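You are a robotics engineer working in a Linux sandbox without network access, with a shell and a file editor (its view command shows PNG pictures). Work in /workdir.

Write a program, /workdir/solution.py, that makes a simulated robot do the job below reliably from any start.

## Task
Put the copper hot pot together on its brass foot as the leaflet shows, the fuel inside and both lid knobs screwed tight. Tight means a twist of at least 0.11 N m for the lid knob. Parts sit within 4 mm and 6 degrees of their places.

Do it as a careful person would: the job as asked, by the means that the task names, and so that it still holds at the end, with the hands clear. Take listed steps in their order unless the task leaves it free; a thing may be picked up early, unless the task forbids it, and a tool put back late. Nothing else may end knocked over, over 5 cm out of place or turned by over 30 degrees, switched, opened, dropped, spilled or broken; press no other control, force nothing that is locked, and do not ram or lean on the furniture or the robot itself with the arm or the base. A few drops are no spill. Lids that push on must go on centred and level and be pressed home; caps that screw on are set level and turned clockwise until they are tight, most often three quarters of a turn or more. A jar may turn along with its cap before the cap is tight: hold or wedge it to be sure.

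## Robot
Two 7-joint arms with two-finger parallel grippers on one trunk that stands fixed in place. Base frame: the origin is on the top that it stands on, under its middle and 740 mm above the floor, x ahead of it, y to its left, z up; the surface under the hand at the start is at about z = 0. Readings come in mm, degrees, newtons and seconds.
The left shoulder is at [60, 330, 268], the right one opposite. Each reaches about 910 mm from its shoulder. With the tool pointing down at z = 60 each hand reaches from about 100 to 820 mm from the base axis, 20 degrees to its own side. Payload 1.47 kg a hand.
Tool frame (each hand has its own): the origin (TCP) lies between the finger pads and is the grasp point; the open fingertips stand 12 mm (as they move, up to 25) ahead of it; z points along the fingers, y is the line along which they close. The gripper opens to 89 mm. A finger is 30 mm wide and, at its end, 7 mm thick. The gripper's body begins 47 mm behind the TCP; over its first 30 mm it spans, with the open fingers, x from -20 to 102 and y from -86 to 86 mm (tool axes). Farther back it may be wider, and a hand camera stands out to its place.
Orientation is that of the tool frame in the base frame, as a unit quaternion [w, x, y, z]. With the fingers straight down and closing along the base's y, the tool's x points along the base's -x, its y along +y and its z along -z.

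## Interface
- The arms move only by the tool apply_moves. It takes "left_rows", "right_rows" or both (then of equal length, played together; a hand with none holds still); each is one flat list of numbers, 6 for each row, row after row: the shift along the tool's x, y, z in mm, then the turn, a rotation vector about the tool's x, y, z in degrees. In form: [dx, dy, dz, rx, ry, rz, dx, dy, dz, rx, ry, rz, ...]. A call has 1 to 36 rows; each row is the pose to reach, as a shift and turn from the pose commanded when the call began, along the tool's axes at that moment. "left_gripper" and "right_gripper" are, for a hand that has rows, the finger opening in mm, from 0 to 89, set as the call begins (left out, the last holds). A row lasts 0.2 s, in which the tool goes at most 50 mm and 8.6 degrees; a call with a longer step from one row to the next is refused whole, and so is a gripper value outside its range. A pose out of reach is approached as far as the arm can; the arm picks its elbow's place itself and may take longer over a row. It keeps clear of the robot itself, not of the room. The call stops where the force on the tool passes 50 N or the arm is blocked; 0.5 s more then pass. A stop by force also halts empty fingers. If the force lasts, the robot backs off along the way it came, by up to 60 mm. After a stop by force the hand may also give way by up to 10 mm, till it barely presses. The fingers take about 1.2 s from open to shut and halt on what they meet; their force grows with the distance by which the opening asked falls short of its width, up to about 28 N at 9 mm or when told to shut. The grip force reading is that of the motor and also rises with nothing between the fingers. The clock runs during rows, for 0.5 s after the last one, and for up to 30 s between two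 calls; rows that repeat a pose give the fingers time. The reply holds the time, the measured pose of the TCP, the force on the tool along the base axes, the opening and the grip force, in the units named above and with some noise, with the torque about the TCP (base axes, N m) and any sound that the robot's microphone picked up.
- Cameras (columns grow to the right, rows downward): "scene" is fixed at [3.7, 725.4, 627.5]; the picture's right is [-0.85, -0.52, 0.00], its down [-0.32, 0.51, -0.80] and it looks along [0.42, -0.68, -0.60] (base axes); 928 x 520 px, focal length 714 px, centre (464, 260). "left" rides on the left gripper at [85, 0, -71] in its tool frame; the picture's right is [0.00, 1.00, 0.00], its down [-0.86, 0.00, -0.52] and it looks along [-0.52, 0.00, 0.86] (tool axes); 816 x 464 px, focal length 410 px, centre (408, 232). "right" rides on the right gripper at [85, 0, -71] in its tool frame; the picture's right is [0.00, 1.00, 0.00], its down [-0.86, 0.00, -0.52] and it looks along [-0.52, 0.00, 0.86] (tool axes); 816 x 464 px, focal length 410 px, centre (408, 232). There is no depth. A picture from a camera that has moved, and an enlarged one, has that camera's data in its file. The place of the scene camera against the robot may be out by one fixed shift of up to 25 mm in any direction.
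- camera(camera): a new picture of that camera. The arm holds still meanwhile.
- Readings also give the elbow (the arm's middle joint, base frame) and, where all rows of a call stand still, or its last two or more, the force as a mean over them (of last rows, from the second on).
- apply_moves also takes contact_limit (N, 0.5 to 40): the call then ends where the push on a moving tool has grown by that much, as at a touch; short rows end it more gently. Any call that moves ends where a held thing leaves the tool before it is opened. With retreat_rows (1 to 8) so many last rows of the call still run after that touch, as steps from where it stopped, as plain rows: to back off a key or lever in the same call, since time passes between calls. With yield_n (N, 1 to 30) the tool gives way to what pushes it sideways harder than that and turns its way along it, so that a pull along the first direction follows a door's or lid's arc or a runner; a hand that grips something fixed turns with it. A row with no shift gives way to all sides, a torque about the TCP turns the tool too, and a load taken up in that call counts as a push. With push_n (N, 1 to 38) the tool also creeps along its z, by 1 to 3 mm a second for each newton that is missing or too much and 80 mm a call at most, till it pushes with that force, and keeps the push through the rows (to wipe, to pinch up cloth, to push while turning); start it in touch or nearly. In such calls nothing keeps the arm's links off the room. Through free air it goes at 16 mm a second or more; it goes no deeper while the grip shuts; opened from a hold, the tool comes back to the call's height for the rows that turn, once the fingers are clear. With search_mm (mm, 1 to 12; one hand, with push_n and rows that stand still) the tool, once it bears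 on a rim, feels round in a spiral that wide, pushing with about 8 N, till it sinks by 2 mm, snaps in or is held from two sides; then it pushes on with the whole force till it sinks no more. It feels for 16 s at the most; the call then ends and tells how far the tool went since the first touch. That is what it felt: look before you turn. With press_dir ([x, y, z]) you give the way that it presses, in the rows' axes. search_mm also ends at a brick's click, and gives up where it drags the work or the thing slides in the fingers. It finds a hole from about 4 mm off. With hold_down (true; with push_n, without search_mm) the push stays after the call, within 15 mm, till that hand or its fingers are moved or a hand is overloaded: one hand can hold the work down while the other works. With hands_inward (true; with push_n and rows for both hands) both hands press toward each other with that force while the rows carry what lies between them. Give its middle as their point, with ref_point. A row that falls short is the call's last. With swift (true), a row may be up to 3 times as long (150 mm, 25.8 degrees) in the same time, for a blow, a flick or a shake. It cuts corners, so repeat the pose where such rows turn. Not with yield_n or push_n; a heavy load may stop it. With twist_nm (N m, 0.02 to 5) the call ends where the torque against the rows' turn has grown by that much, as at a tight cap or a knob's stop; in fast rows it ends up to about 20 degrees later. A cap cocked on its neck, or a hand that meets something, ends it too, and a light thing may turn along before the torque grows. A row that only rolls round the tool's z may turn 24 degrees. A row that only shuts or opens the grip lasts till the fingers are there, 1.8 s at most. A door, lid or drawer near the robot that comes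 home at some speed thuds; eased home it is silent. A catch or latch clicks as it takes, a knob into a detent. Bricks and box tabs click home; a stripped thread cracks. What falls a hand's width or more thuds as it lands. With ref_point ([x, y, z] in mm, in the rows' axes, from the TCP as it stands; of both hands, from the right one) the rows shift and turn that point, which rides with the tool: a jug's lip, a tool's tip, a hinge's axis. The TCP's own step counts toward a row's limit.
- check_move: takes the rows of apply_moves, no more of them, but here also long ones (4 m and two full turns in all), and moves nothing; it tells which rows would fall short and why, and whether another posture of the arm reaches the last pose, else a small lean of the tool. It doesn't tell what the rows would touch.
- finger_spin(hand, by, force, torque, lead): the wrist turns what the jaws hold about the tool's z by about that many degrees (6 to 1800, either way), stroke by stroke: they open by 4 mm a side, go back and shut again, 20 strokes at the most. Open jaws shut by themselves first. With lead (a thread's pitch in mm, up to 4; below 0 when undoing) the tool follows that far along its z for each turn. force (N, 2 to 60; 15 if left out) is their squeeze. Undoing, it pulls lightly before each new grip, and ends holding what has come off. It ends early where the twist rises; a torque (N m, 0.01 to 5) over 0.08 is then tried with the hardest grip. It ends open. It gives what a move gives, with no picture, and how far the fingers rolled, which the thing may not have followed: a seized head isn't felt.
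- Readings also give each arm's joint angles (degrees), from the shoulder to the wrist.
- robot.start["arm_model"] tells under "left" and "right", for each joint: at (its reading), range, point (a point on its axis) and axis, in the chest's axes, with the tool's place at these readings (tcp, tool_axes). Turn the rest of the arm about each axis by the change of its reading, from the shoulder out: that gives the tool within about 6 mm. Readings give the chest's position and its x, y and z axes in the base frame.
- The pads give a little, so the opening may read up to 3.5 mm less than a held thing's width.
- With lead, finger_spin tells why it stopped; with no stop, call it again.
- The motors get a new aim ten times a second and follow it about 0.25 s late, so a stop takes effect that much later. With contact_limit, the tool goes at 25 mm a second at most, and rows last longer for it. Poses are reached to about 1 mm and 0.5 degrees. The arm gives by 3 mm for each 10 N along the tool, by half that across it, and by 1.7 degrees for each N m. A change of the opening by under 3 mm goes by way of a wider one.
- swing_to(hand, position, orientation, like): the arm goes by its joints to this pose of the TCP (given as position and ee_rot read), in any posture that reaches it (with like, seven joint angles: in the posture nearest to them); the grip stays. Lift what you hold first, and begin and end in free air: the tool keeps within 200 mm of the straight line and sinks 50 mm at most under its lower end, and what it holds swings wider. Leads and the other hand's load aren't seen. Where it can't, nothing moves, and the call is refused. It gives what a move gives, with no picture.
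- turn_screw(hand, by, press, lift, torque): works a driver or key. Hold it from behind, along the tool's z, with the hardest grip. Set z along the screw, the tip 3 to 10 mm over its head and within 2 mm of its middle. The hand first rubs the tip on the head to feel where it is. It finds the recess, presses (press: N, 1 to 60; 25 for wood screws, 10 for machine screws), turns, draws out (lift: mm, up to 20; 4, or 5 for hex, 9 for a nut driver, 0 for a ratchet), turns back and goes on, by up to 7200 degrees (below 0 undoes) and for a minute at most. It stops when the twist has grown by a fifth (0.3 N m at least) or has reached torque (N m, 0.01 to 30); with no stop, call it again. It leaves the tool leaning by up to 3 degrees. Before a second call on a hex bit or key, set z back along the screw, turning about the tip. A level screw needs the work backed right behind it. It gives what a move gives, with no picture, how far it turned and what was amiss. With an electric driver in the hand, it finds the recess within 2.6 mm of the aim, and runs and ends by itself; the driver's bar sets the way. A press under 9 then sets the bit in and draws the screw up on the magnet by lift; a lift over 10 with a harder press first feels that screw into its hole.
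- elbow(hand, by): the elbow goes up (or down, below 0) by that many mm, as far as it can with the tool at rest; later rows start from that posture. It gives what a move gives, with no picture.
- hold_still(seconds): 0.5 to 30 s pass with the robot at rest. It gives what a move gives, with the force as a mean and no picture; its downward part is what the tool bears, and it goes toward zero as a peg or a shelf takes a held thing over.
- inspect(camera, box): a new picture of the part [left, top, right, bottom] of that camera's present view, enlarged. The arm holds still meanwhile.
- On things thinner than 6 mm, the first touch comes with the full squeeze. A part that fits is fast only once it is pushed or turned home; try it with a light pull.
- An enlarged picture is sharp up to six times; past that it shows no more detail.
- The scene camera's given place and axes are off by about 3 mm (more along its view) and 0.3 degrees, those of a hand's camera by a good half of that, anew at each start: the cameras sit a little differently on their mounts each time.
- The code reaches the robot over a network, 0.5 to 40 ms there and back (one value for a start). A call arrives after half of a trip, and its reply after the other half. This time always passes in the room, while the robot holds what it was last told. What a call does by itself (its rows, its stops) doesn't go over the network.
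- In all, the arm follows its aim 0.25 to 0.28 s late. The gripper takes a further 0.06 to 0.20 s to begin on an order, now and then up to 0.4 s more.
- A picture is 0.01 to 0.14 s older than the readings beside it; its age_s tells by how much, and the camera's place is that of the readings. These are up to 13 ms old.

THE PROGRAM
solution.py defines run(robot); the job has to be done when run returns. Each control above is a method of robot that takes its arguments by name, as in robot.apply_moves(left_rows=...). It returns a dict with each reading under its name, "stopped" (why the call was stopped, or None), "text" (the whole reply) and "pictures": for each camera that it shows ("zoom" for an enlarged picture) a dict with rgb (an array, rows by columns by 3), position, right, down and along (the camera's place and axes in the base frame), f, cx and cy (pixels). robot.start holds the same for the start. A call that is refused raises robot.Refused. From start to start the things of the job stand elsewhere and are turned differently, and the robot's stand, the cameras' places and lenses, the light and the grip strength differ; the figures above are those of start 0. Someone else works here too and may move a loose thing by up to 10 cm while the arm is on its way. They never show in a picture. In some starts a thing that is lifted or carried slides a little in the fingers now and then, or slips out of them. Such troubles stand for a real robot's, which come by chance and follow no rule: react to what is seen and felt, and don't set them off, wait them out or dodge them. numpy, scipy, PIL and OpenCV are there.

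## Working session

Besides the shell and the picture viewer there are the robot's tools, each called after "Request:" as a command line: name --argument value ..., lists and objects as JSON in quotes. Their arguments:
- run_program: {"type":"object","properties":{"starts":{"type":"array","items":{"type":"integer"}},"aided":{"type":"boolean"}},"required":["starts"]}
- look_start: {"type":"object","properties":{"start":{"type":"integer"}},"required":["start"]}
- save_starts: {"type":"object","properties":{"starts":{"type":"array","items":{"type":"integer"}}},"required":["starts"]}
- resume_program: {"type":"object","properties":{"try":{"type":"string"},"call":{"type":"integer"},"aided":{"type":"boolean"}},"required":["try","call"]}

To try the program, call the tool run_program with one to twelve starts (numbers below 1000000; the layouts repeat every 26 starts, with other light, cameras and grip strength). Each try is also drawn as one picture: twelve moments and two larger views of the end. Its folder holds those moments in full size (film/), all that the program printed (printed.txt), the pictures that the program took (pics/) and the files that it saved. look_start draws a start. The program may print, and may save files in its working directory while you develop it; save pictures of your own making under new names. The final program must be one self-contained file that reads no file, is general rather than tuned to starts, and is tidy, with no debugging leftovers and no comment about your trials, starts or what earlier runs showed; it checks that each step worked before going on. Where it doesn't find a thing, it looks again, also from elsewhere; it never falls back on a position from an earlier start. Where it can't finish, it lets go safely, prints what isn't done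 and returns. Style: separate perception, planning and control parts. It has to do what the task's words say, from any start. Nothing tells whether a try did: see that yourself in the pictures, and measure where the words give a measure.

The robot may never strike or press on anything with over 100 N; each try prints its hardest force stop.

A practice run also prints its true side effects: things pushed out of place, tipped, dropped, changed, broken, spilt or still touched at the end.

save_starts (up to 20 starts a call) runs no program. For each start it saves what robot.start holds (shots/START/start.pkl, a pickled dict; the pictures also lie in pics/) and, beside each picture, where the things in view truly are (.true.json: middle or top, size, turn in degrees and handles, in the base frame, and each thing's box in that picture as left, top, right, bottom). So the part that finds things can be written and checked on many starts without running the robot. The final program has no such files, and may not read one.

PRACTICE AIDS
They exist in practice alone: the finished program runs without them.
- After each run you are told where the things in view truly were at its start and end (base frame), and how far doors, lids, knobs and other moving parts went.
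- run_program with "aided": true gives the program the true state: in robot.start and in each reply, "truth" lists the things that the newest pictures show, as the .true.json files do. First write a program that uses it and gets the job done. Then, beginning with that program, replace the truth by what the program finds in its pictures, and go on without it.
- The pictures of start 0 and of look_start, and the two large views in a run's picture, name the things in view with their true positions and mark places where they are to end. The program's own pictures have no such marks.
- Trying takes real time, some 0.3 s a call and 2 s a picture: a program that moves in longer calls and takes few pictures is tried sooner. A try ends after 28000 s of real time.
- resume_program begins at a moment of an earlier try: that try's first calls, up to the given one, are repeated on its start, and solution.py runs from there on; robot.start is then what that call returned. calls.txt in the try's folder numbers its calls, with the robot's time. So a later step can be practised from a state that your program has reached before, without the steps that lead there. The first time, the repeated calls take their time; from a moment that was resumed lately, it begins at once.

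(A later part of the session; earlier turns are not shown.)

View /workdir/v/end4014.png

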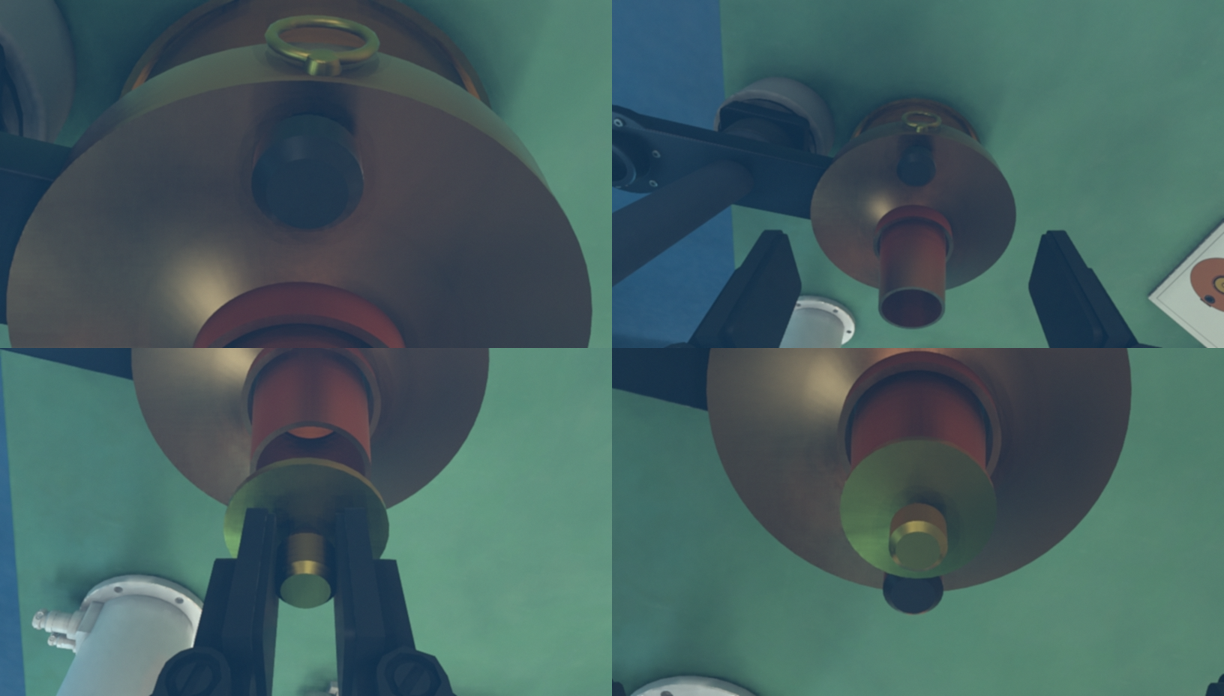

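Request:
run_program --starts '[4016,4017,4018,4019,4020,4021,4022,4023,4024,4025,4026,4027]'

```text
start 4016: the program ran to its end; ended at 647 s after 533 calls; force stops 0; side effects: none; picture: runs/041_start4016/film.png
truly, at the start (base frame, mm): brass foot middle [261.0, 359.0, 7.0], turned -102.0 degrees; fuel cup middle [423.0, 473.0, 11.0], turned -99.0 degrees; fuel tablet middle [489.0, 402.0, 9.0], turned -165.0 degrees; vented stand middle [443.0, 595.0, 29.0], turned 21.0 degrees; copper bowl middle [199.0, 579.0, 38.0], turned 48.0 degrees; copper chimney middle [466.0, 327.0, 35.0], turned -179.0 degrees; ring lid middle [296.0, 140.0, 16.0], turned 18.0 degrees; brass damper middle [394.0, 325.0, 16.0], turned 93.0 degrees; lid knob middle [386.0, 9.0, 13.0], turned -6.0 degrees; lid knob middle [463.0, 216.0, 13.0], turned 151.0 degrees; slotted divider middle [346.0, -86.0, 37.0], turned 0.0 degrees; slotted divider middle [346.0, -122.0, 37.0], turned 0.0 degrees; slotted divider middle [346.0, -156.0, 37.0], turned 0.0 degrees; divider rack middle [346.0, -139.0, 14.0], turned -90.0 degrees; slotted divider middle [346.0, -192.0, 37.0], turned 0.0 degrees; copper pot leaflet middle [630.0, 339.0, 133.0], turned -89.0 degrees
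truly, at the end (base frame, mm): brass foot middle [261.0, 359.0, 7.0], turned -102.0 degrees; fuel cup middle [262.0, 359.0, 17.0], turned -114.0 degrees; vented stand middle [261.0, 361.0, 35.0], turned -12.0 degrees; copper bowl middle [261.0, 360.0, 94.0], turned -91.0 degrees; copper chimney middle [261.0, 360.0, 153.0], turned -165.0 degrees; ring lid middle [262.0, 358.0, 122.0], turned 89.0 degrees; brass damper middle [260.0, 359.0, 196.0], turned 108.0 degrees; lid knob middle [263.0, 423.0, 128.0], turned -111.0 degrees; lid knob middle [260.0, 293.0, 128.0], turned -132.0 degrees; bitter melon ring middle [229.0, 808.0, 13.0], turned 107.0 degrees; bitter melon ring middle [157.0, 808.0, 13.0], turned 90.0 degrees; bitter melon ring middle [303.0, 808.0, 13.0], turned 124.0 degrees; bitter melon ring middle [375.0, 808.0, 13.0], turned 141.0 degrees; food tray middle [266.0, 845.0, 6.0], turned -90.0 degrees; square pot middle [346.0, -375.0, 32.0], turned -90.0 degrees; pierced corn round middle [303.0, 882.0, 17.0], turned 124.0 degrees
The fuel cup is fitted.
The fuel tablet is fitted.
The vented stand is fitted.
Setback: the copper bowl is no longer under the hand.
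The copper bowl is not where it was.
The copper bowl is fitted.
The copper chimney is fitted.
The ring lid is fitted.
The knob is tight at 0.19 N m.
The lid knob is fitted.
The knob is tight at 0.19 N m.
The lid knob is fitted.
The brass damper is fitted.
The hot pot is together.

start 4017: the program ran to its end; ended at 604 s after 485 calls; force stops 0; side effects: none; picture: runs/041_start4017/film.png
truly, at the start (base frame, mm): brass foot middle [309.0, 74.0, 7.0], turned 145.0 degrees; fuel cup middle [477.0, 197.0, 11.0], turned 102.0 degrees; fuel tablet middle [468.0, 66.0, 9.0], turned -68.0 degrees; vented stand middle [444.0, 317.0, 29.0], turned 88.0 degrees; copper bowl middle [240.0, 291.0, 38.0], turned 104.0 degrees; copper chimney middle [471.0, -12.0, 35.0], turned -123.0 degrees; ring lid middle [303.0, -127.0, 16.0], turned -90.0 degrees; brass damper middle [342.0, -273.0, 16.0], turned 11.0 degrees; lid knob middle [478.0, -99.0, 13.0], turned -41.0 degrees; lid knob middle [475.0, -245.0, 13.0], turned 74.0 degrees; copper pot leaflet middle [630.0, 70.0, 133.0], turned -90.0 degrees; slotted divider middle [346.0, -386.0, 37.0], turned 0.0 degrees; slotted divider middle [346.0, -422.0, 37.0], turned 0.0 degrees; slotted divider middle [346.0, -456.0, 37.0], turned 0.0 degrees; divider rack middle [346.0, -439.0, 14.0], turned -90.0 degrees; bitter melon ring middle [375.0, 508.0, 13.0], turned 141.0 degrees
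truly, at the end (base frame, mm): brass foot middle [309.0, 74.0, 7.0], turned 145.0 degrees; fuel cup middle [310.0, 73.0, 17.0], turned 85.0 degrees; fuel tablet middle [307.0, 73.0, 19.0], turned -85.0 degrees; vented stand middle [310.0, 74.0, 35.0], turned 40.0 degrees; copper bowl middle [309.0, 73.0, 94.0], turned 148.0 degrees; copper chimney middle [309.0, 73.0, 153.0], turned -122.0 degrees; ring lid middle [310.0, 73.0, 122.0], turned -29.0 degrees; brass damper middle [308.0, 74.0, 196.0], turned 57.0 degrees; lid knob middle [253.0, 105.0, 128.0], turned 5.0 degrees; lid knob middle [367.0, 42.0, 128.0], turned 29.0 degrees; pierced corn round middle [229.0, 582.0, 17.0], turned 107.0 degrees; pierced corn round middle [157.0, 582.0, 17.0], turned 90.0 degrees; pierced corn round middle [303.0, 582.0, 17.0], turned 124.0 degrees; pierced lotus slice middle [208.0, 695.0, 12.0], turned 141.0 degrees; bitter melon ring middle [229.0, 508.0, 13.0], turned 107.0 degrees; fish cake tube middle [131.0, 695.0, 17.0], turned 141.0 degrees
The fuel cup stopped 2.8 mm over its seat.
The fuel cup is fitted.
The fuel tablet is fitted.
The vented stand is fitted.
Setback: the copper bowl has slipped out of the fingers.
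The copper bowl is fitted.
The copper chimney is fitted.
The ring lid is fitted.
The knob is tight at 0.21 N m.
The lid knob is fitted.
The knob is tight at 0.19 N m.
The lid knob is fitted.
The brass damper is fitted.
The hot pot is together.

start 4018: the program ran to its end; ended at 615 s after 524 calls; force stops 0; side effects: none; picture: runs/041_start4018/film.png
truly, at the start (base frame, mm): brass foot middle [283.0, 409.0, 7.0], turned -106.0 degrees; fuel cup middle [467.0, 441.0, 11.0], turned 23.0 degrees; fuel tablet middle [337.0, 272.0, 9.0], turned 117.0 degrees; vented stand middle [459.0, 705.0, 29.0], turned -27.0 degrees; copper bowl middle [218.0, 612.0, 38.0], turned -98.0 degrees; copper chimney middle [359.0, 548.0, 35.0], turned 171.0 degrees; ring lid middle [319.0, 136.0, 16.0], turned 87.0 degrees; brass damper middle [460.0, 596.0, 16.0], turned -56.0 degrees; lid knob middle [449.0, 283.0, 13.0], turned 73.0 degrees; lid knob middle [443.0, 96.0, 13.0], turned 170.0 degrees; slotted divider middle [346.0, -36.0, 37.0], turned 0.0 degrees; slotted divider middle [346.0, -72.0, 37.0], turned 0.0 degrees; slotted divider middle [346.0, -106.0, 37.0], turned 0.0 degrees; slotted divider middle [346.0, -142.0, 37.0], turned 0.0 degrees; divider rack middle [346.0, -89.0, 14.0], turned -90.0 degrees; copper pot leaflet middle [632.0, 409.0, 133.0], turned -90.0 degrees
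truly, at the end (base frame, mm): brass foot middle [283.0, 409.0, 7.0], turned -106.0 degrees; fuel cup middle [283.0, 408.0, 17.0], turned 8.0 degrees; vented stand middle [284.0, 408.0, 35.0], turned 34.0 degrees; copper bowl middle [285.0, 408.0, 94.0], turned -77.0 degrees; copper chimney middle [284.0, 409.0, 153.0], turned 154.0 degrees; ring lid middle [284.0, 409.0, 122.0], turned 103.0 degrees; brass damper middle [285.0, 408.0, 196.0], turned -71.0 degrees; lid knob middle [298.0, 345.0, 128.0], turned -80.0 degrees; lid knob middle [270.0, 472.0, 128.0], turned 91.0 degrees; square pot middle [346.0, -325.0, 32.0], turned -90.0 degrees
The fuel cup is fitted.
The fuel tablet is fitted.
The vented stand is fitted.
The copper bowl is fitted.
The copper chimney is fitted.
The ring lid is fitted.
Setback: the lid knob is no longer under the hand.
The lid knob is not where it was.
The knob is tight at 0.20 N m.
The lid knob is fitted.
The knob is tight at 0.21 N m.
The lid knob is fitted.
The brass damper is fitted.
The hot pot is together.

start 4019: the program ran to its end; ended at 602 s after 479 calls; force stops 0; side effects: none; picture: runs/041_start4019/film.png
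truly, at the start (base frame, mm): brass foot middle [251.0, 67.0, 7.0], turned 124.0 degrees; fuel cup middle [406.0, 131.0, 11.0], turned 56.0 degrees; fuel tablet middle [388.0, 50.0, 9.0], turned 1.0 degrees; vented stand middle [486.0, 328.0, 29.0], turned -89.0 degrees; copper bowl middle [336.0, 275.0, 38.0], turned -3.0 degrees; copper chimney middle [469.0, 12.0, 35.0], turned 84.0 degrees; ring lid middle [302.0, -168.0, 16.0], turned 37.0 degrees; brass damper middle [456.0, -141.0, 16.0], turned 92.0 degrees; lid knob middle [527.0, -211.0, 13.0], turned 8.0 degrees; lid knob middle [503.0, -260.0, 13.0], turned -151.0 degrees; slotted divider middle [346.0, -386.0, 37.0], turned 0.0 degrees; copper pot leaflet middle [633.0, 40.0, 133.0], turned -88.0 degrees; slotted divider middle [346.0, -421.0, 37.0], turned 0.0 degrees; slotted divider middle [346.0, -456.0, 37.0], turned 0.0 degrees; divider rack middle [346.0, -439.0, 14.0], turned -90.0 degrees; slotted divider middle [346.0, -491.0, 37.0], turned 0.0 degrees
truly, at the end (base frame, mm): brass foot middle [252.0, 67.0, 7.0], turned 124.0 degrees; fuel cup middle [253.0, 68.0, 17.0], turned 25.0 degrees; vented stand middle [252.0, 68.0, 35.0], turned -152.0 degrees; copper bowl middle [254.0, 66.0, 94.0], turned -17.0 degrees; copper chimney middle [254.0, 66.0, 153.0], turned 68.0 degrees; ring lid middle [253.0, 67.0, 122.0], turned -17.0 degrees; brass damper middle [253.0, 65.0, 196.0], turned 137.0 degrees; lid knob middle [191.0, 86.0, 128.0], turned -52.0 degrees; lid knob middle [316.0, 47.0, 128.0], turned -173.0 degrees; pierced corn round middle [229.0, 582.0, 17.0], turned 107.0 degrees; pierced corn round middle [156.0, 582.0, 17.0], turned 90.0 degrees; pierced corn round middle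 [302.0, 582.0, 17.0], turned 124.0 degrees; pierced lotus slice middle [208.0, 695.0, 12.0], turned 141.0 degrees; bitter melon ring middle [229.0, 508.0, 13.0], turned 107.0 degrees; fish cake tube middle [131.0, 695.0, 17.0], turned 141.0 degrees; food tray middle [266.0, 545.0, 6.0], turned -90.0 degrees
The fuel cup is fitted.
The fuel tablet is fitted.
The vented stand is fitted.
The copper bowl is fitted.
The copper chimney is fitted.
The ring lid is fitted.
The knob is tight at 0.17 N m.
The lid knob is fitted.
The knob is tight at 0.18 N m.
The lid knob is fitted.
The brass damper is fitted.
The hot pot is together.

start 4020: the program ran to its end; ended at 656 s after 550 calls; force stops 0; side effects: none; picture: runs/041_start4020/film.png
truly, at the start (base frame, mm): brass foot middle [290.0, 333.0, 7.0], turned -97.0 degrees; fuel cup middle [468.0, 333.0, 11.0], turned 44.0 degrees; fuel tablet middle [434.0, 420.0, 9.0], turned 148.0 degrees; vented stand middle [529.0, 595.0, 29.0], turned 6.0 degrees; copper bowl middle [221.0, 532.0, 38.0], turned 176.0 degrees; copper chimney middle [415.0, 252.0, 35.0], turned 88.0 degrees; ring lid middle [304.0, 108.0, 16.0], turned -161.0 degrees; brass damper middle [470.0, 154.0, 16.0], turned -143.0 degrees; lid knob middle [480.0, 63.0, 13.0], turned 170.0 degrees; lid knob middle [513.0, 10.0, 13.0], turned -164.0 degrees; slotted divider middle [346.0, -136.0, 37.0], turned 0.0 degrees; slotted divider middle [346.0, -171.0, 37.0], turned 0.0 degrees; copper pot leaflet middle [630.0, 320.0, 133.0], turned -90.0 degrees; slotted divider middle [346.0, -206.0, 37.0], turned 0.0 degrees; divider rack middle [346.0, -189.0, 14.0], turned -90.0 degrees; slotted divider middle [346.0, -241.0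, 37.0], turned 0.0 degrees
truly, at the end (base frame, mm): brass foot middle [291.0, 333.0, 7.0], turned -97.0 degrees; fuel cup middle [290.0, 333.0, 17.0], turned -1.0 degrees; vented stand middle [292.0, 333.0, 35.0], turned -26.0 degrees; copper bowl middle [293.0, 333.0, 94.0], turned 89.0 degrees; copper chimney middle [291.0, 333.0, 153.0], turned 102.0 degrees; ring lid middle [292.0, 333.0, 122.0], turned -93.0 degrees; brass damper middle [291.0, 333.0, 196.0], turned -117.0 degrees; lid knob middle [288.0, 268.0, 128.0], turned 117.0 degrees; lid knob middle [296.0, 397.0, 128.0], turned -48.0 degrees; bitter melon ring middle [302.0, 758.0, 13.0], turned 124.0 degrees; food tray middle [266.0, 795.0, 6.0], turned -90.0 degrees; bitter melon ring middle [375.0, 758.0, 13.0], turned 141.0 degrees; square pot middle [346.0, -425.0, 32.0], turned -90.0 degrees; pierced corn round middle [375.0, 832.0, 17.0], turned 141.0 degrees
The fuel cup is fitted.
The fuel tablet is fitted.
The vented stand is fitted.
The copper bowl is fitted.
The copper chimney is fitted.
Setback: stopped in row 7 (left hand): the held thing left the tool.
The ring lid is fitted.
The knob is tight at 0.18 N m.
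The lid knob is fitted.
The knob is tight at 0.19 N m.
The lid knob is fitted.
Setback: the brass damper is no longer under the hand.
The brass damper is not where it was.
The brass damper is fitted.
The hot pot is together.

start 4021: the program ran to its end; ended at 611 s after 561 calls; force stops 0; side effects: none; picture: runs/041_start4021/film.png
truly, at the start (base frame, mm): brass foot middle [287.0, 362.0, 7.0], turned -85.0 degrees; fuel cup middle [365.0, 228.0, 11.0], turned 173.0 degrees; fuel tablet middle [425.0, 500.0, 9.0], turned 173.0 degrees; vented stand middle [316.0, 605.0, 29.0], turned -127.0 degrees; copper chimney middle [475.0, 310.0, 35.0], turned 91.0 degrees; ring lid middle [189.0, 159.0, 16.0], turned 89.0 degrees; brass damper middle [342.0, 104.0, 16.0], turned 13.0 degrees; lid knob middle [324.0, 24.0, 13.0], turned 134.0 degrees; lid knob middle [391.0, 42.0, 13.0], turned 151.0 degrees; slotted divider middle [346.0, -86.0, 37.0], turned 0.0 degrees; slotted divider middle [346.0, -122.0, 37.0], turned 0.0 degrees; copper pot leaflet middle [627.0, 368.0, 133.0], turned -92.0 degrees; slotted divider middle [346.0, -156.0, 37.0], turned 0.0 degrees; divider rack middle [346.0, -139.0, 14.0], turned -90.0 degrees; slotted divider middle [346.0, -192.0, 37.0], turned 0.0 degrees; bitter melon ring middle [375.0, 808.0, 13.0], turned 141.0 degrees
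truly, at the end (base frame, mm): brass foot middle [287.0, 362.0, 7.0], turned -85.0 degrees; vented stand middle [287.0, 361.0, 35.0], turned -159.0 degrees; copper bowl middle [286.0, 361.0, 94.0], turned 103.0 degrees; copper chimney middle [287.0, 362.0, 153.0], turned 105.0 degrees; ring lid middle [288.0, 362.0, 122.0], turned 103.0 degrees; brass damper middle [286.0, 362.0, 196.0], turned 58.0 degrees; lid knob middle [302.0, 299.0, 128.0], turned -135.0 degrees; lid knob middle [273.0, 426.0, 128.0], turned 40.0 degrees; bitter melon ring middle [229.0, 808.0, 13.0], turned 107.0 degrees; bitter melon ring middle [157.0, 808.0, 13.0], turned 90.0 degrees; bitter melon ring middle [303.0, 808.0, 13.0], turned 124.0 degrees; bitter melon ring middle [375.0, 808.0, 13.0], turned 141.0 degrees; food tray middle [266.0, 845.0, 6.0], turned -90.0 degrees; pierced corn round middle [229.0, 882.0, 17.0], turned 107.0 degrees; square pot middle [346.0, -375.0, 32.0], turned -90.0 degrees; pierced corn round middle [157.0, 882.0, 17.0], turned 90.0 degrees
Setback: the arm fell short.
The fuel cup is fitted.
The fuel tablet is fitted.
The vented stand is fitted.
Setback: the fingers closed to 0 mm on the copper bowl.
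The copper bowl is not where it was.
The copper bowl is fitted.
The copper chimney is fitted.
The ring lid is fitted.
The knob is tight at 0.17 N m.
The lid knob is fitted.
The knob is tight at 0.21 N m.
The lid knob is fitted.
The brass damper is fitted.
The hot pot is together.

start 4022: the program ran to its end; ended at 605 s after 494 calls; force stops 0; side effects: none; picture: runs/041_start4022/film.png
truly, at the start (base frame, mm): brass foot middle [258.0, 198.0, 7.0], turned -81.0 degrees; fuel cup middle [454.0, 288.0, 11.0], turned -56.0 degrees; fuel tablet middle [408.0, 210.0, 9.0], turned 104.0 degrees; vented stand middle [395.0, 425.0, 29.0], turned 92.0 degrees; copper bowl middle [236.0, 422.0, 38.0], turned -101.0 degrees; copper chimney middle [433.0, 116.0, 35.0], turned 104.0 degrees; ring lid middle [180.0, -32.0, 16.0], turned 14.0 degrees; brass damper middle [523.0, -186.0, 16.0], turned -122.0 degrees; lid knob middle [481.0, -69.0, 13.0], turned -103.0 degrees; lid knob middle [340.0, 72.0, 13.0], turned 32.0 degrees; bitter melon ring middle [375.0, 608.0, 13.0], turned 141.0 degrees; pierced corn round middle [375.0, 682.0, 17.0], turned 141.0 degrees; copper pot leaflet middle [632.0, 161.0, 133.0], turned -89.0 degrees; pierced corn round middle [302.0, 682.0, 17.0], turned 124.0 degrees; food tray middle [266.0, 645.0, 6.0], turned -90.0 degrees; skewer leaflet middle [609.0, 755.0, 133.0], turned -90.0 degrees
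truly, at the end (base frame, mm): brass foot middle [258.0, 198.0, 7.0], turned -81.0 degrees; fuel cup middle [258.0, 197.0, 17.0], turned -71.0 degrees; vented stand middle [257.0, 197.0, 35.0], turned 45.0 degrees; copper bowl middle [258.0, 197.0, 94.0], turned -120.0 degrees; copper chimney middle [258.0, 198.0, 153.0], turned 107.0 degrees; ring lid middle [257.0, 198.0, 122.0], turned 60.0 degrees; brass damper middle [258.0, 199.0, 196.0], turned -77.0 degrees; lid knob middle [290.0, 254.0, 128.0], turned 15.0 degrees; lid knob middle [224.0, 141.0, 128.0], turned -27.0 degrees; bitter melon ring middle [229.0, 608.0, 13.0], turned 107.0 degrees; pierced corn round middle [229.0, 682.0, 17.0], turned 107.0 degrees; bitter melon ring middle [302.0, 608.0, 13.0], turned 124.0 degrees; pierced corn round middle [156.0, 682.0, 17.0], turned 90.0 degrees; pierced corn round middle [302.0, 682.0, 17.0], turned 124.0 degrees; food tray middle [266.0, 645.0, 6.0], turned -90.0 degrees; square pot middle [346.0, -575.0, 32.0], turned -90.0 degrees
The fuel cup is fitted.
The fuel tablet is fitted.
The vented stand is fitted.
Setback: the copper bowl is no longer under the hand.
The copper bowl is not where it was.
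The copper bowl is fitted.
The copper chimney is fitted.
The ring lid is fitted.
The knob is tight at 0.20 N m.
The lid knob is fitted.
The knob is tight at 0.17 N m.
The lid knob is fitted.
The brass damper is fitted.
The hot pot is together.

start 4023: the program ran to its end; ended at 593 s after 474 calls; force stops 0; side effects: none; picture: runs/041_start4023/film.png
truly, at the start (base frame, mm): brass foot middle [213.0, 88.0, 7.0], turned -57.0 degrees; fuel cup middle [412.0, 181.0, 11.0], turned 40.0 degrees; fuel tablet middle [366.0, 8.0, 9.0], turned -13.0 degrees; vented stand middle [464.0, 329.0, 29.0], turned 96.0 degrees; copper bowl middle [286.0, 329.0, 38.0], turned -98.0 degrees; copper chimney middle [467.0, 16.0, 35.0], turned 91.0 degrees; ring lid middle [298.0, -225.0, 16.0], turned -65.0 degrees; brass damper middle [473.0, -238.0, 16.0], turned -153.0 degrees; lid knob middle [377.0, -53.0, 13.0], turned 58.0 degrees; lid knob middle [369.0, 65.0, 13.0], turned -128.0 degrees; copper pot leaflet middle [628.0, 45.0, 133.0], turned -91.0 degrees; bitter melon ring middle [375.0, 508.0, 13.0], turned 141.0 degrees; slotted divider middle [346.0, -386.0, 37.0], turned 0.0 degrees; slotted divider middle [346.0, -422.0, 37.0], turned 0.0 degrees; food tray middle [266.0, 545.0, 6.0], turned -90.0 degrees
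truly, at the end (base frame, mm): brass foot middle [213.0, 87.0, 7.0], turned -57.0 degrees; copper bowl middle [213.0, 88.0, 94.0], turned -152.0 degrees; copper chimney middle [213.0, 88.0, 153.0], turned 74.0 degrees; ring lid middle [214.0, 88.0, 122.0], turned -150.0 degrees; brass damper middle [212.0, 87.0, 196.0], turned -93.0 degrees; lid knob middle [158.0, 56.0, 128.0], turned 12.0 degrees; lid knob middle [271.0, 120.0, 128.0], turned 64.0 degrees; food tray middle [266.0, 545.0, 6.0], turned -90.0 degrees; slotted divider middle [346.0, -492.0, 37.0], turned 0.0 degrees; square pot middle [346.0, -675.0, 32.0], turned -90.0 degrees; slotted divider middle [346.0, -456.0, 37.0], turned 0.0 degrees; slotted divider middle [346.0, -422.0, 37.0], turned 0.0 degrees; divider rack middle [346.0, -439.0, 14.0], turned -90.0 degrees; slotted divider middle [346.0, -386.0, 37.0], turned 0.0 degrees
The fuel cup is fitted.
The fuel tablet is fitted.
The vented stand is fitted.
The copper bowl is fitted.
The copper chimney is fitted.
The ring lid is fitted.
The knob is tight at 0.18 N m.
The lid knob is fitted.
The knob is tight at 0.20 N m.
The lid knob is fitted.
The brass damper is fitted.
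The hot pot is together.

start 4024: the program ran to its end; ended at 650 s after 553 calls; force stops 0; side effects: none; picture: runs/041_start4024/film.png
truly, at the start (base frame, mm): brass foot middle [248.0, 420.0, 7.0], turned -90.0 degrees; fuel cup middle [432.0, 509.0, 11.0], turned 102.0 degrees; fuel tablet middle [407.0, 434.0, 9.0], turned -10.0 degrees; vented stand middle [357.0, 641.0, 29.0], turned 94.0 degrees; copper bowl middle [51.0, 571.0, 38.0], turned -172.0 degrees; copper chimney middle [427.0, 339.0, 35.0], turned 84.0 degrees; brass damper middle [453.0, 126.0, 16.0], turned -100.0 degrees; lid knob middle [263.0, 576.0, 13.0], turned 92.0 degrees; lid knob middle [106.0, 426.0, 13.0], turned 38.0 degrees; slotted divider middle [296.0, -36.0, 37.0], turned 0.0 degrees; slotted divider middle [296.0, -72.0, 37.0], turned 0.0 degrees; slotted divider middle [296.0, -106.0, 37.0], turned 0.0 degrees; slotted divider middle [296.0, -142.0, 37.0], turned 0.0 degrees; bitter melon ring middle [107.0, 858.0, 13.0], turned 90.0 degrees; bitter melon ring middle [179.0, 858.0, 13.0], turned 107.0 degrees; pierced corn round middle [107.0, 932.0, 17.0], turned 90.0 degrees
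truly, at the end (base frame, mm): brass foot middle [248.0, 420.0, 7.0], turned -90.0 degrees; fuel cup middle [249.0, 420.0, 17.0], turned 98.0 degrees; vented stand middle [249.0, 419.0, 35.0], turned 77.0 degrees; copper bowl middle [250.0, 419.0, 94.0], turned 119.0 degrees; copper chimney middle [250.0, 419.0, 153.0], turned 113.0 degrees; ring lid middle [248.0, 419.0, 122.0], turned -60.0 degrees; brass damper middle [250.0, 420.0, 196.0], turned -54.0 degrees; lid knob middle [216.0, 475.0, 128.0], turned -106.0 degrees; lid knob middle [280.0, 362.0, 128.0], turned -54.0 degrees; bitter melon ring middle [253.0, 858.0, 13.0], turned 124.0 degrees; bitter melon ring middle [179.0, 858.0, 13.0], turned 107.0 degrees; bitter melon ring middle [325.0, 858.0, 13.0], turned 141.0 degrees; food tray middle [216.0, 895.0, 6.0], turned -90.0 degrees; square pot middle [296.0, -325.0, 32.0], turned -90.0 degrees
Setback: the arm fell short.
Setback: the fuel cup is no longer under the hand.
The fuel cup is not where it was.
The fuel cup is fitted.
The fuel tablet is fitted.
The vented stand is fitted.
The copper bowl is fitted.
The copper chimney is fitted.
The ring lid is fitted.
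The knob is tight at 0.18 N m.
The lid knob is fitted.
Moving the lid knob to a free place; it is tilted by 0 degrees.
The knob is tight at 0.20 N m.
The lid knob is fitted.
The brass damper is fitted.
The hot pot is together.

start 4025: the program ran to its end; ended at 588 s after 464 calls; force stops 0; side effects: none; picture: runs/041_start4025/film.png
truly, at the start (base frame, mm): brass foot middle [223.0, 73.0, 7.0], turned -119.0 degrees; fuel cup middle [431.0, 235.0, 11.0], turned 162.0 degrees; fuel tablet middle [410.0, 68.0, 9.0], turned -123.0 degrees; vented stand middle [434.0, 382.0, 29.0], turned -90.0 degrees; copper bowl middle [251.0, 277.0, 38.0], turned -176.0 degrees; copper chimney middle [466.0, -62.0, 35.0], turned 101.0 degrees; ring lid middle [245.0, -155.0, 16.0], turned -65.0 degrees; brass damper middle [409.0, -146.0, 16.0], turned -175.0 degrees; lid knob middle [422.0, -339.0, 13.0], turned 68.0 degrees; lid knob middle [431.0, -224.0, 13.0], turned 152.0 degrees; copper pot leaflet middle [638.0, 72.0, 133.0], turned -90.0 degrees; slotted divider middle [346.0, -386.0, 37.0], turned 0.0 degrees; slotted divider middle [346.0, -422.0, 37.0], turned 0.0 degrees; slotted divider middle [346.0, -456.0, 37.0], turned 0.0 degrees; divider rack middle [346.0, -439.0, 14.0], turned -90.0 degrees; slotted divider middle [346.0, -492.0, 37.0], turned 0.0 degrees
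truly, at the end (base frame, mm): brass foot middle [223.0, 73.0, 7.0], turned -119.0 degrees; fuel cup middle [223.0, 72.0, 17.0], turned 117.0 degrees; fuel tablet middle [224.0, 72.0, 19.0], turned -137.0 degrees; vented stand middle [223.0, 73.0, 35.0], turned -151.0 degrees; copper bowl middle [223.0, 72.0, 94.0], turned 161.0 degrees; copper chimney middle [223.0, 72.0, 153.0], turned 81.0 degrees; ring lid middle [224.0, 72.0, 122.0], turned -20.0 degrees; brass damper middle [222.0, 71.0, 196.0], turned -130.0 degrees; lid knob middle [285.0, 50.0, 128.0], turned 19.0 degrees; lid knob middle [163.0, 95.0, 128.0], turned 57.0 degrees; pierced corn round middle [229.0, 582.0, 17.0], turned 107.0 degrees; pierced corn round middle [157.0, 582.0, 17.0], turned 90.0 degrees; pierced corn round middle [303.0, 582.0, 17.0], turned 124.0 degrees; pierced lotus slice middle [208.0, 695.0, 12.0], turned 141.0 degrees; bitter melon ring middle [229.0, 508.0, 13.0], turned 107.0 degrees; fish cake tube middle [131.0, 695.0, 17.0], turned 141.0 degrees
The fuel cup is fitted.
The fuel tablet is fitted.
The vented stand is fitted.
The copper bowl is fitted.
The copper chimney is fitted.
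The ring lid is fitted.
The knob is tight at 0.19 N m.
The lid knob is fitted.
The knob is tight at 0.20 N m.
The lid knob is fitted.
The brass damper is fitted.
The hot pot is together.

start 4026: the program ran to its end; ended at 627 s after 508 calls; force stops 0; side effects: none; picture: runs/041_start4026/film.png
truly, at the start (base frame, mm): brass foot middle [249.0, 85.0, 7.0], turned -157.0 degrees; fuel cup middle [428.0, 205.0, 11.0], turned 21.0 degrees; fuel tablet middle [409.0, 43.0, 9.0], turned 9.0 degrees; vented stand middle [415.0, 321.0, 29.0], turned 97.0 degrees; copper bowl middle [238.0, 295.0, 38.0], turned 0.0 degrees; copper chimney middle [474.0, -27.0, 35.0], turned 85.0 degrees; ring lid middle [304.0, -129.0, 16.0], turned -91.0 degrees; brass damper middle [485.0, -242.0, 16.0], turned -51.0 degrees; lid knob middle [169.0, -156.0, 13.0], turned 169.0 degrees; lid knob middle [527.0, -172.0, 13.0], turned -109.0 degrees; copper pot leaflet middle [630.0, 70.0, 133.0], turned -90.0 degrees; bitter melon ring middle [375.0, 508.0, 13.0], turned 141.0 degrees; bitter melon ring middle [303.0, 508.0, 13.0], turned 124.0 degrees; slotted divider middle [346.0, -386.0, 37.0], turned 0.0 degrees; bitter melon ring middle [229.0, 508.0, 13.0], turned 107.0 degrees
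truly, at the end (base frame, mm): brass foot middle [249.0, 85.0, 7.0], turned -157.0 degrees; copper bowl middle [249.0, 86.0, 94.0], turned 44.0 degrees; copper chimney middle [249.0, 85.0, 153.0], turned 69.0 degrees; ring lid middle [249.0, 84.0, 122.0], turned -136.0 degrees; brass damper middle [248.0, 85.0, 196.0], turned 9.0 degrees; lid knob middle [202.0, 39.0, 128.0], turned 50.0 degrees; lid knob middle [295.0, 129.0, 128.0], turned 84.0 degrees; pierced corn round middle [303.0, 582.0, 17.0], turned 124.0 degrees; bitter melon ring middle [229.0, 508.0, 13.0], turned 107.0 degrees; food tray middle [266.0, 545.0, 6.0], turned -90.0 degrees; slotted divider middle [346.0, -492.0, 37.0], turned 0.0 degrees; square pot middle [346.0, -675.0, 32.0], turned -90.0 degrees; bitter melon ring middle [303.0, 508.0, 13.0], turned 124.0 degrees; pierced corn round middle [375.0, 582.0, 17.0], turned 141.0 degrees; slotted divider middle [346.0, -456.0, 37.0], turned 0.0 degrees; bitter melon ring middle [375.0, 508.0, 13.0], turned 141.0 degrees
The fuel cup is fitted.
The fuel tablet is fitted.
The vented stand is fitted.
Setback: the copper bowl is no longer under the hand.
The copper bowl is not where it was.
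The copper bowl is fitted.
The copper chimney is fitted.
The ring lid is fitted.
The knob is tight at 0.18 N m.
The lid knob is fitted.
The knob is tight at 0.18 N m.
The lid knob is fitted.
The brass damper is fitted.
The hot pot is together.

start 4027: the program ran to its end; ended at 556 s after 447 calls; force stops 0; side effects: none; picture: runs/041_start4027/film.png
truly, at the start (base frame, mm): brass foot middle [191.0, 77.0, 7.0], turned -61.0 degrees; fuel cup middle [368.0, 121.0, 11.0], turned 140.0 degrees; fuel tablet middle [453.0, 51.0, 9.0], turned 86.0 degrees; vented stand middle [522.0, 331.0, 29.0], turned -107.0 degrees; copper bowl middle [256.0, 304.0, 38.0], turned -69.0 degrees; copper chimney middle [376.0, 23.0, 35.0], turned 57.0 degrees; ring lid middle [260.0, -168.0, 16.0], turned -79.0 degrees; brass damper middle [408.0, -60.0, 16.0], turned -108.0 degrees; lid knob middle [478.0, -199.0, 13.0], turned 153.0 degrees; lid knob middle [336.0, -307.0, 13.0], turned -176.0 degrees; copper pot leaflet middle [627.0, -5.0, 133.0], turned -88.0 degrees; bitter melon ring middle [375.0, 508.0, 13.0], turned 141.0 degrees; bitter melon ring middle [303.0, 508.0, 13.0], turned 124.0 degrees; slotted divider middle [346.0, -386.0, 37.0], turned 0.0 degrees; slotted divider middle [346.0, -422.0, 37.0], turned 0.0 degrees
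truly, at the end (base frame, mm): brass foot middle [191.0, 78.0, 7.0], turned -61.0 degrees; fuel cup middle [191.0, 78.0, 17.0], turned 156.0 degrees; fuel tablet middle [188.0, 78.0, 19.0], turned 117.0 degrees; vented stand middle [191.0, 77.0, 35.0], turned -168.0 degrees; copper bowl middle [191.0, 76.0, 94.0], turned 178.0 degrees; copper chimney middle [191.0, 76.0, 153.0], turned 41.0 degrees; ring lid middle [191.0, 77.0, 122.0], turned -1.0 degrees; brass damper middle [190.0, 76.0, 196.0], turned -75.0 degrees; lid knob middle [126.0, 79.0, 128.0], turned 91.0 degrees; lid knob middle [256.0, 76.0, 128.0], turned 125.0 degrees; pierced corn round middle [229.0, 582.0, 17.0], turned 107.0 degrees; pierced corn round middle [157.0, 582.0, 17.0], turned 90.0 degrees; pierced corn round middle [303.0, 582.0, 17.0], turned 124.0 degrees; pierced lotus slice middle [208.0, 695.0, 12.0], turned 141.0 degrees; bitter melon ring middle [229.0, 508.0, 13.0], turned 107.0 degrees; fish cake tube middle [131.0, 695.0, 17.0], turned 141.0 degrees
The fuel cup is fitted.
The fuel tablet is fitted.
The vented stand is fitted.
The copper bowl is fitted.
The copper chimney is fitted.
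The ring lid is fitted.
The knob is tight at 0.18 N m.
The lid knob is fitted.
The knob is tight at 0.18 N m.
The lid knob is fitted.
The brass damper is fitted.
The hot pot is together.
```

```bash
cd /workdir; cat src/00_geometry.py; sed -n 1,140p src/10_parts.py; grep -n -i -E "start [0-9]|trial|debug|todo|earlier run|truth|open\(|pickle|imwrite" solution.py
```

```text
"""Assemble the copper hot pot on its brass foot, in the order of its leaflet.

Every part is a solid of revolution. The hand cameras find the parts by their rims, measure
each one again in the fingers, and check it once it is let go. Lengths are in mm, angles in
degrees, forces in N and torques in N m.
"""
from collections import Counter
from contextlib import suppress
from dataclasses import dataclass, replace
from functools import cached_property, lru_cache
from itertools import islice, product

import cv2
import numpy as np
from scipy.optimize import least_squares
from scipy.spatial.transform import Rotation


# ======================================================================================
# Geometry
# ======================================================================================

UP = np.array([0.0, 0.0, 1.0])


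def wrap(angle, period=360.0):
    return (angle + period / 2) % period - period / 2


def unit(vector):
    return vector / (np.linalg.norm(vector, axis=-1, keepdims=True) + 1e-12)


def heading(angle):
    """Level unit vectors at these azimuths."""
    angle = np.radians(angle)
    return np.stack([np.cos(angle), np.sin(angle), np.zeros_like(angle)], -1)


def azimuth(vector):
    return float(np.degrees(np.arctan2(vector[1], vector[0])))


def turn(rotation_vector):
    return Rotation.from_rotvec(np.asarray(rotation_vector, float), degrees=True).as_matrix()


def rotation_vector(matrix):
    return Rotation.from_matrix(matrix).as_rotvec(degrees=True)


def turn_between(start, end):
    """The shortest rotation that takes one unit vector to another."""
    axis = np.cross(start, end)
    return turn(unit(axis) * np.degrees(np.arctan2(np.linalg.norm(axis), start @ end)))


def level_distance(a, b):
    """How far apart places are, seen from above."""
    apart = np.asarray(a)[..., :2] - np.asarray(b)[..., :2]
    return np.hypot(apart[..., 0], apart[..., 1])


def circle(radius, height, count):
    return radius * heading(np.linspace(0, 360, count, endpoint=False)) + height * UP


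def grid(*ranges):
    return np.stack(np.meshgrid(*ranges, indexing="ij"), -1).reshape(-1, len(ranges))


def span(half, step):
    count = int(round(half / step))
    return np.arange(-count, count + 1) * step


class Pose:
    """A place p and axes R; calling it takes points from its own frame to the outer one."""

    def __init__(self, p=(0, 0, 0), R=None):
        self.p = np.array(p, float)
        self.R = np.eye(3) if R is None else np.array(R, float)

    def __call__(self, points):
        return np.asarray(points, float) @ self.R.T + self.p

    def __matmul__(self, other):
        return Pose(self(other.p), self.R @ other.R)

    def inverse(self):
        return Pose(-self.R.T @ self.p, self.R.T)

    def shifted(self, shift):
        return Pose(self.p + shift, self.R)

    def turned(self, rotation, pivot):
        return Pose(pivot + rotation @ (self.p - pivot), rotation @ self.R)

    @property
    def axis(self):
        return self.R[:, 2]

    @property
    def yaw(self):
        return azimuth(self.R[:, 0])

    @property
    def tilt(self):
        return float(np.degrees(np.arccos(np.clip(self.R[2, 2], -1, 1))))


def upright(place, yaw=0.0):
    return Pose(place, turn(UP * yaw))


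def tool_down(yaw, lean=0.0):
    """Fingers down, camera on the side of yaw; a positive lean points them away from it."""
    return turn(UP * yaw) @ turn([0, lean, 0]) @ np.diag([1.0, -1.0, -1.0])


# ======================================================================================
# The parts and the hand
# ======================================================================================

FAR_OFF = 60.0              # distances from a part are told apart up to this
DULL, BRASSY = (0.16, 0.12, 0.3), (0.18, 0.2, 0.4)


@dataclass(frozen=True, eq=False)
class Shape:
    """A solid of revolution, with (radius, height) pairs measured from its underside."""
    name: str
    profile: tuple          # closed outline of its section
    rims: tuple             # the circles that show as crisp edges
    patch: tuple            # a circle that shows its colour
    tint: tuple             # that colour against the mat's: log green/red, green/blue, brightness
    sheen: tuple = DULL     # how far that colour strays with what the part mirrors

    @cached_property
    def radius(self):
        return max(r for r, _ in self.profile)

    @cached_property
    def height(self):
        return max(z for _, z in self.profile)

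    @cached_property
    def size(self):
        """From its middle to its farthest point."""
        return max(np.hypot(r, z - self.height / 2) for r, z in self.profile)

    @cached_property
    def distances(self):
        """Signed distance from the section, in quarter millimetres of radius and of height + FAR_OFF."""
        solid = np.zeros((int(4 * (self.height + 2 * FAR_OFF)), int(4 * (self.radius + FAR_OFF))), np.uint8)
        cv2.fillPoly(solid, [np.rint(4 * np.add(self.profile, (0, FAR_OFF))).astype(np.int32)], 1)
        return (cv2.distanceTransform(1 - solid, cv2.DIST_L2, 5) - cv2.distanceTransform(solid, cv2.DIST_L2, 5)) / 4

    @cached_property
    def skin(self):
        """Points on the circles through the corners of its profile."""
        return np.concatenate([circle(r, z, 24) for r, z in self.profile])

    @cached_property
    def faces(self):
        """Points on the middles of its faces, as many as their areas call for."""
        corners = np.array(self.profile, float)
        sides = np.roll(corners, -1, 0) - corners
        return np.concatenate([circle(r, z, int(150 * r * length / self.size ** 2) + 1)
                               for (r, z), length in zip(corners + sides / 2, np.linalg.norm(sides, axis=1))])

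    @cached_property
    def reversible(self):
        return set(self.profile) == {(r, self.height - z) for r, z in self.profile}


FOOT = Shape(
    "brass foot",
    ((0, 0), (73, 0), (73, 14), (70, 14), (67.2, 6), (42, 6), (42, 11), (39, 14), (30, 14),
     (27.3, 11), (27.3, 6), (0, 6)),
    ((73, 14), (70, 14), (39, 14), (30, 14), (27.3, 11)),
    (58, 6), (-0.28, 0.17, -0.05), BRASSY)
CUP = Shape(
    "fuel cup",
    ((0, 0), (25, 0), (26, 1), (26, 22), (24, 22), (24, 3), (0, 3)),
    ((26, 22), (24, 22)),
    (19, 18), (-0.11, -0.27, -0.33))
TABLET = Shape(
    "fuel tablet",
    ((0, 0), (19.4, 0), (19.4, 17.4), (0, 17.4)),
    ((19.4, 17.4), (19.4, 0.6)),
    (12, 15), (-0.94, -0.31, 0.36))
STAND = Shape(
    "vented stand",
    ((43.2, 0), (45, 0), (45, 58), (43.2, 58)),
    ((45, 58), (43.2, 58)),
    (44, 50), (-0.33, -0.11, -0.33))
BOWL = Shape(
    "copper bowl",
    ((28, 0), (41, 0), (42, 6), (52, 6), (68, 14), (77, 28), (80, 42), (80, 56.2), (77.5, 56.2),
     (77.5, 42), (74, 28), (66, 17), (50, 12), (30, 14), (24.4, 62.3), (20.6, 62.3),
     (20.6, 71), (18.7, 75), (17.2, 75), (17.2, 60.5)),
    ((80, 56.2), (77.5, 56.2), (24.4, 62.3), (18.7, 75), (17.2, 75)),
    (62, 48), (-0.17, -0.21, -0.08))
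CHIMNEY = Shape(
    "copper chimney",
    ((22.4, 0), (24.4, 0), (20, 70), (17.9, 70)),
    ((20, 70), (17.9, 70), (24.4, 0)),
    (18, 45), (-0.41, -0.15, -0.39))
LID = Shape(
    "ring lid",
    ((73, 0), (75, 0), (76, 6), (81, 6), (81, 9), (29.5, 19), (29.5, 31.3), (26.4, 31.3),
     (26.4, 16), (73, 6)),
    ((81, 9), (29.5, 31.3), (26.4, 31.3), (26.5, 16)),
    (62, 12), (-0.5, -0.02, -0.07))
KNOB = Shape(
    "lid knob",
    ((0, 11), (2.7, 11), (2.7, 0), (7.5, 0), (7.5, 7), (12.5, 11), (12.5, 21), (9, 25), (0, 25)),
    ((12.5, 21), (9, 25), (12.5, 11), (7.5, 0)),
    (6, 17), (-0.07, -0.33, -0.56))
DAMPER = Shape(
    "brass damper",
    ((0, 0), (13, 0), (16.5, 4), (16.5, 8), (23, 8), (23, 11), (5, 15), (5, 20), (8, 20),
     (8, 30), (6, 32), (0, 32)),
    ((23, 11), (23, 8), (8, 30), (6, 32), (8, 20)),
    (15, 11), (-0.3, 0.11, -0.22), BRASSY)
ARM_BASE = Shape("arm base", ((0, 0), (65, 0), (65, 200), (0, 200)), (), (), ())


@dataclass(frozen=True)
class Rod:
    """A fitting that a part has twice, on its +x and -x sides: points along its middle line."""
    points: np.ndarray
    radius: float


STUD_CIRCLE, STUD_TIP = 65.0, 19.5
STUD = Rod(STUD_CIRCLE * heading(0) + np.linspace(11, STUD_TIP - 0.5, 12)[:, None] * UP, 2.5)
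HANDLE = Rod(np.array([82.6, 0, 36.5]) + 13 * heading(np.linspace(115, 425, 24))[:, [2, 0, 1]], 1.7)
RODS = {LID: STUD, BOWL: HANDLE}

MAT_CHROMA = (0.4, 0.09)    # log green/red and green/blue of the mat, before a camera's colour cast

CAMERA_MOUNT = Pose([85, 0, -71], turn([0, -31.15, 0]) @ turn([0, 0, 90]))     # as drawn, in the tool frame
MAX_OPENING = 89.0


def fingertip_reach(opening):
    """How far the fingertips stand ahead of the TCP; the linkage carries them on an arc."""
    return float(np.interp(opening, (0, 25, 40, 50, 60, 75, 89), (24.4, 25.1, 24.3, 23, 21.1, 17.2, 12.3)))


def finger_boxes(opening):
    """Low and high corners of boxes that enclose the two fingers, in the tool frame."""
    tip, inner = fingertip_reach(opening), opening / 2
    boxes = []
    for thickness, back, front in ((8, 60, -1), (15, 60, 15), (30, 80, 38)):
        for side in (1, -1):
            near, far = sorted((side * (inner - 0.3), side * (inner + thickness)))
            boxes.append(((-16.5, near, tip - back), (16.5, far, tip - front)))
626:        trial, pose = unpack(values)
628:            view.camera = view.tool @ trial
862:    def open(self):
```

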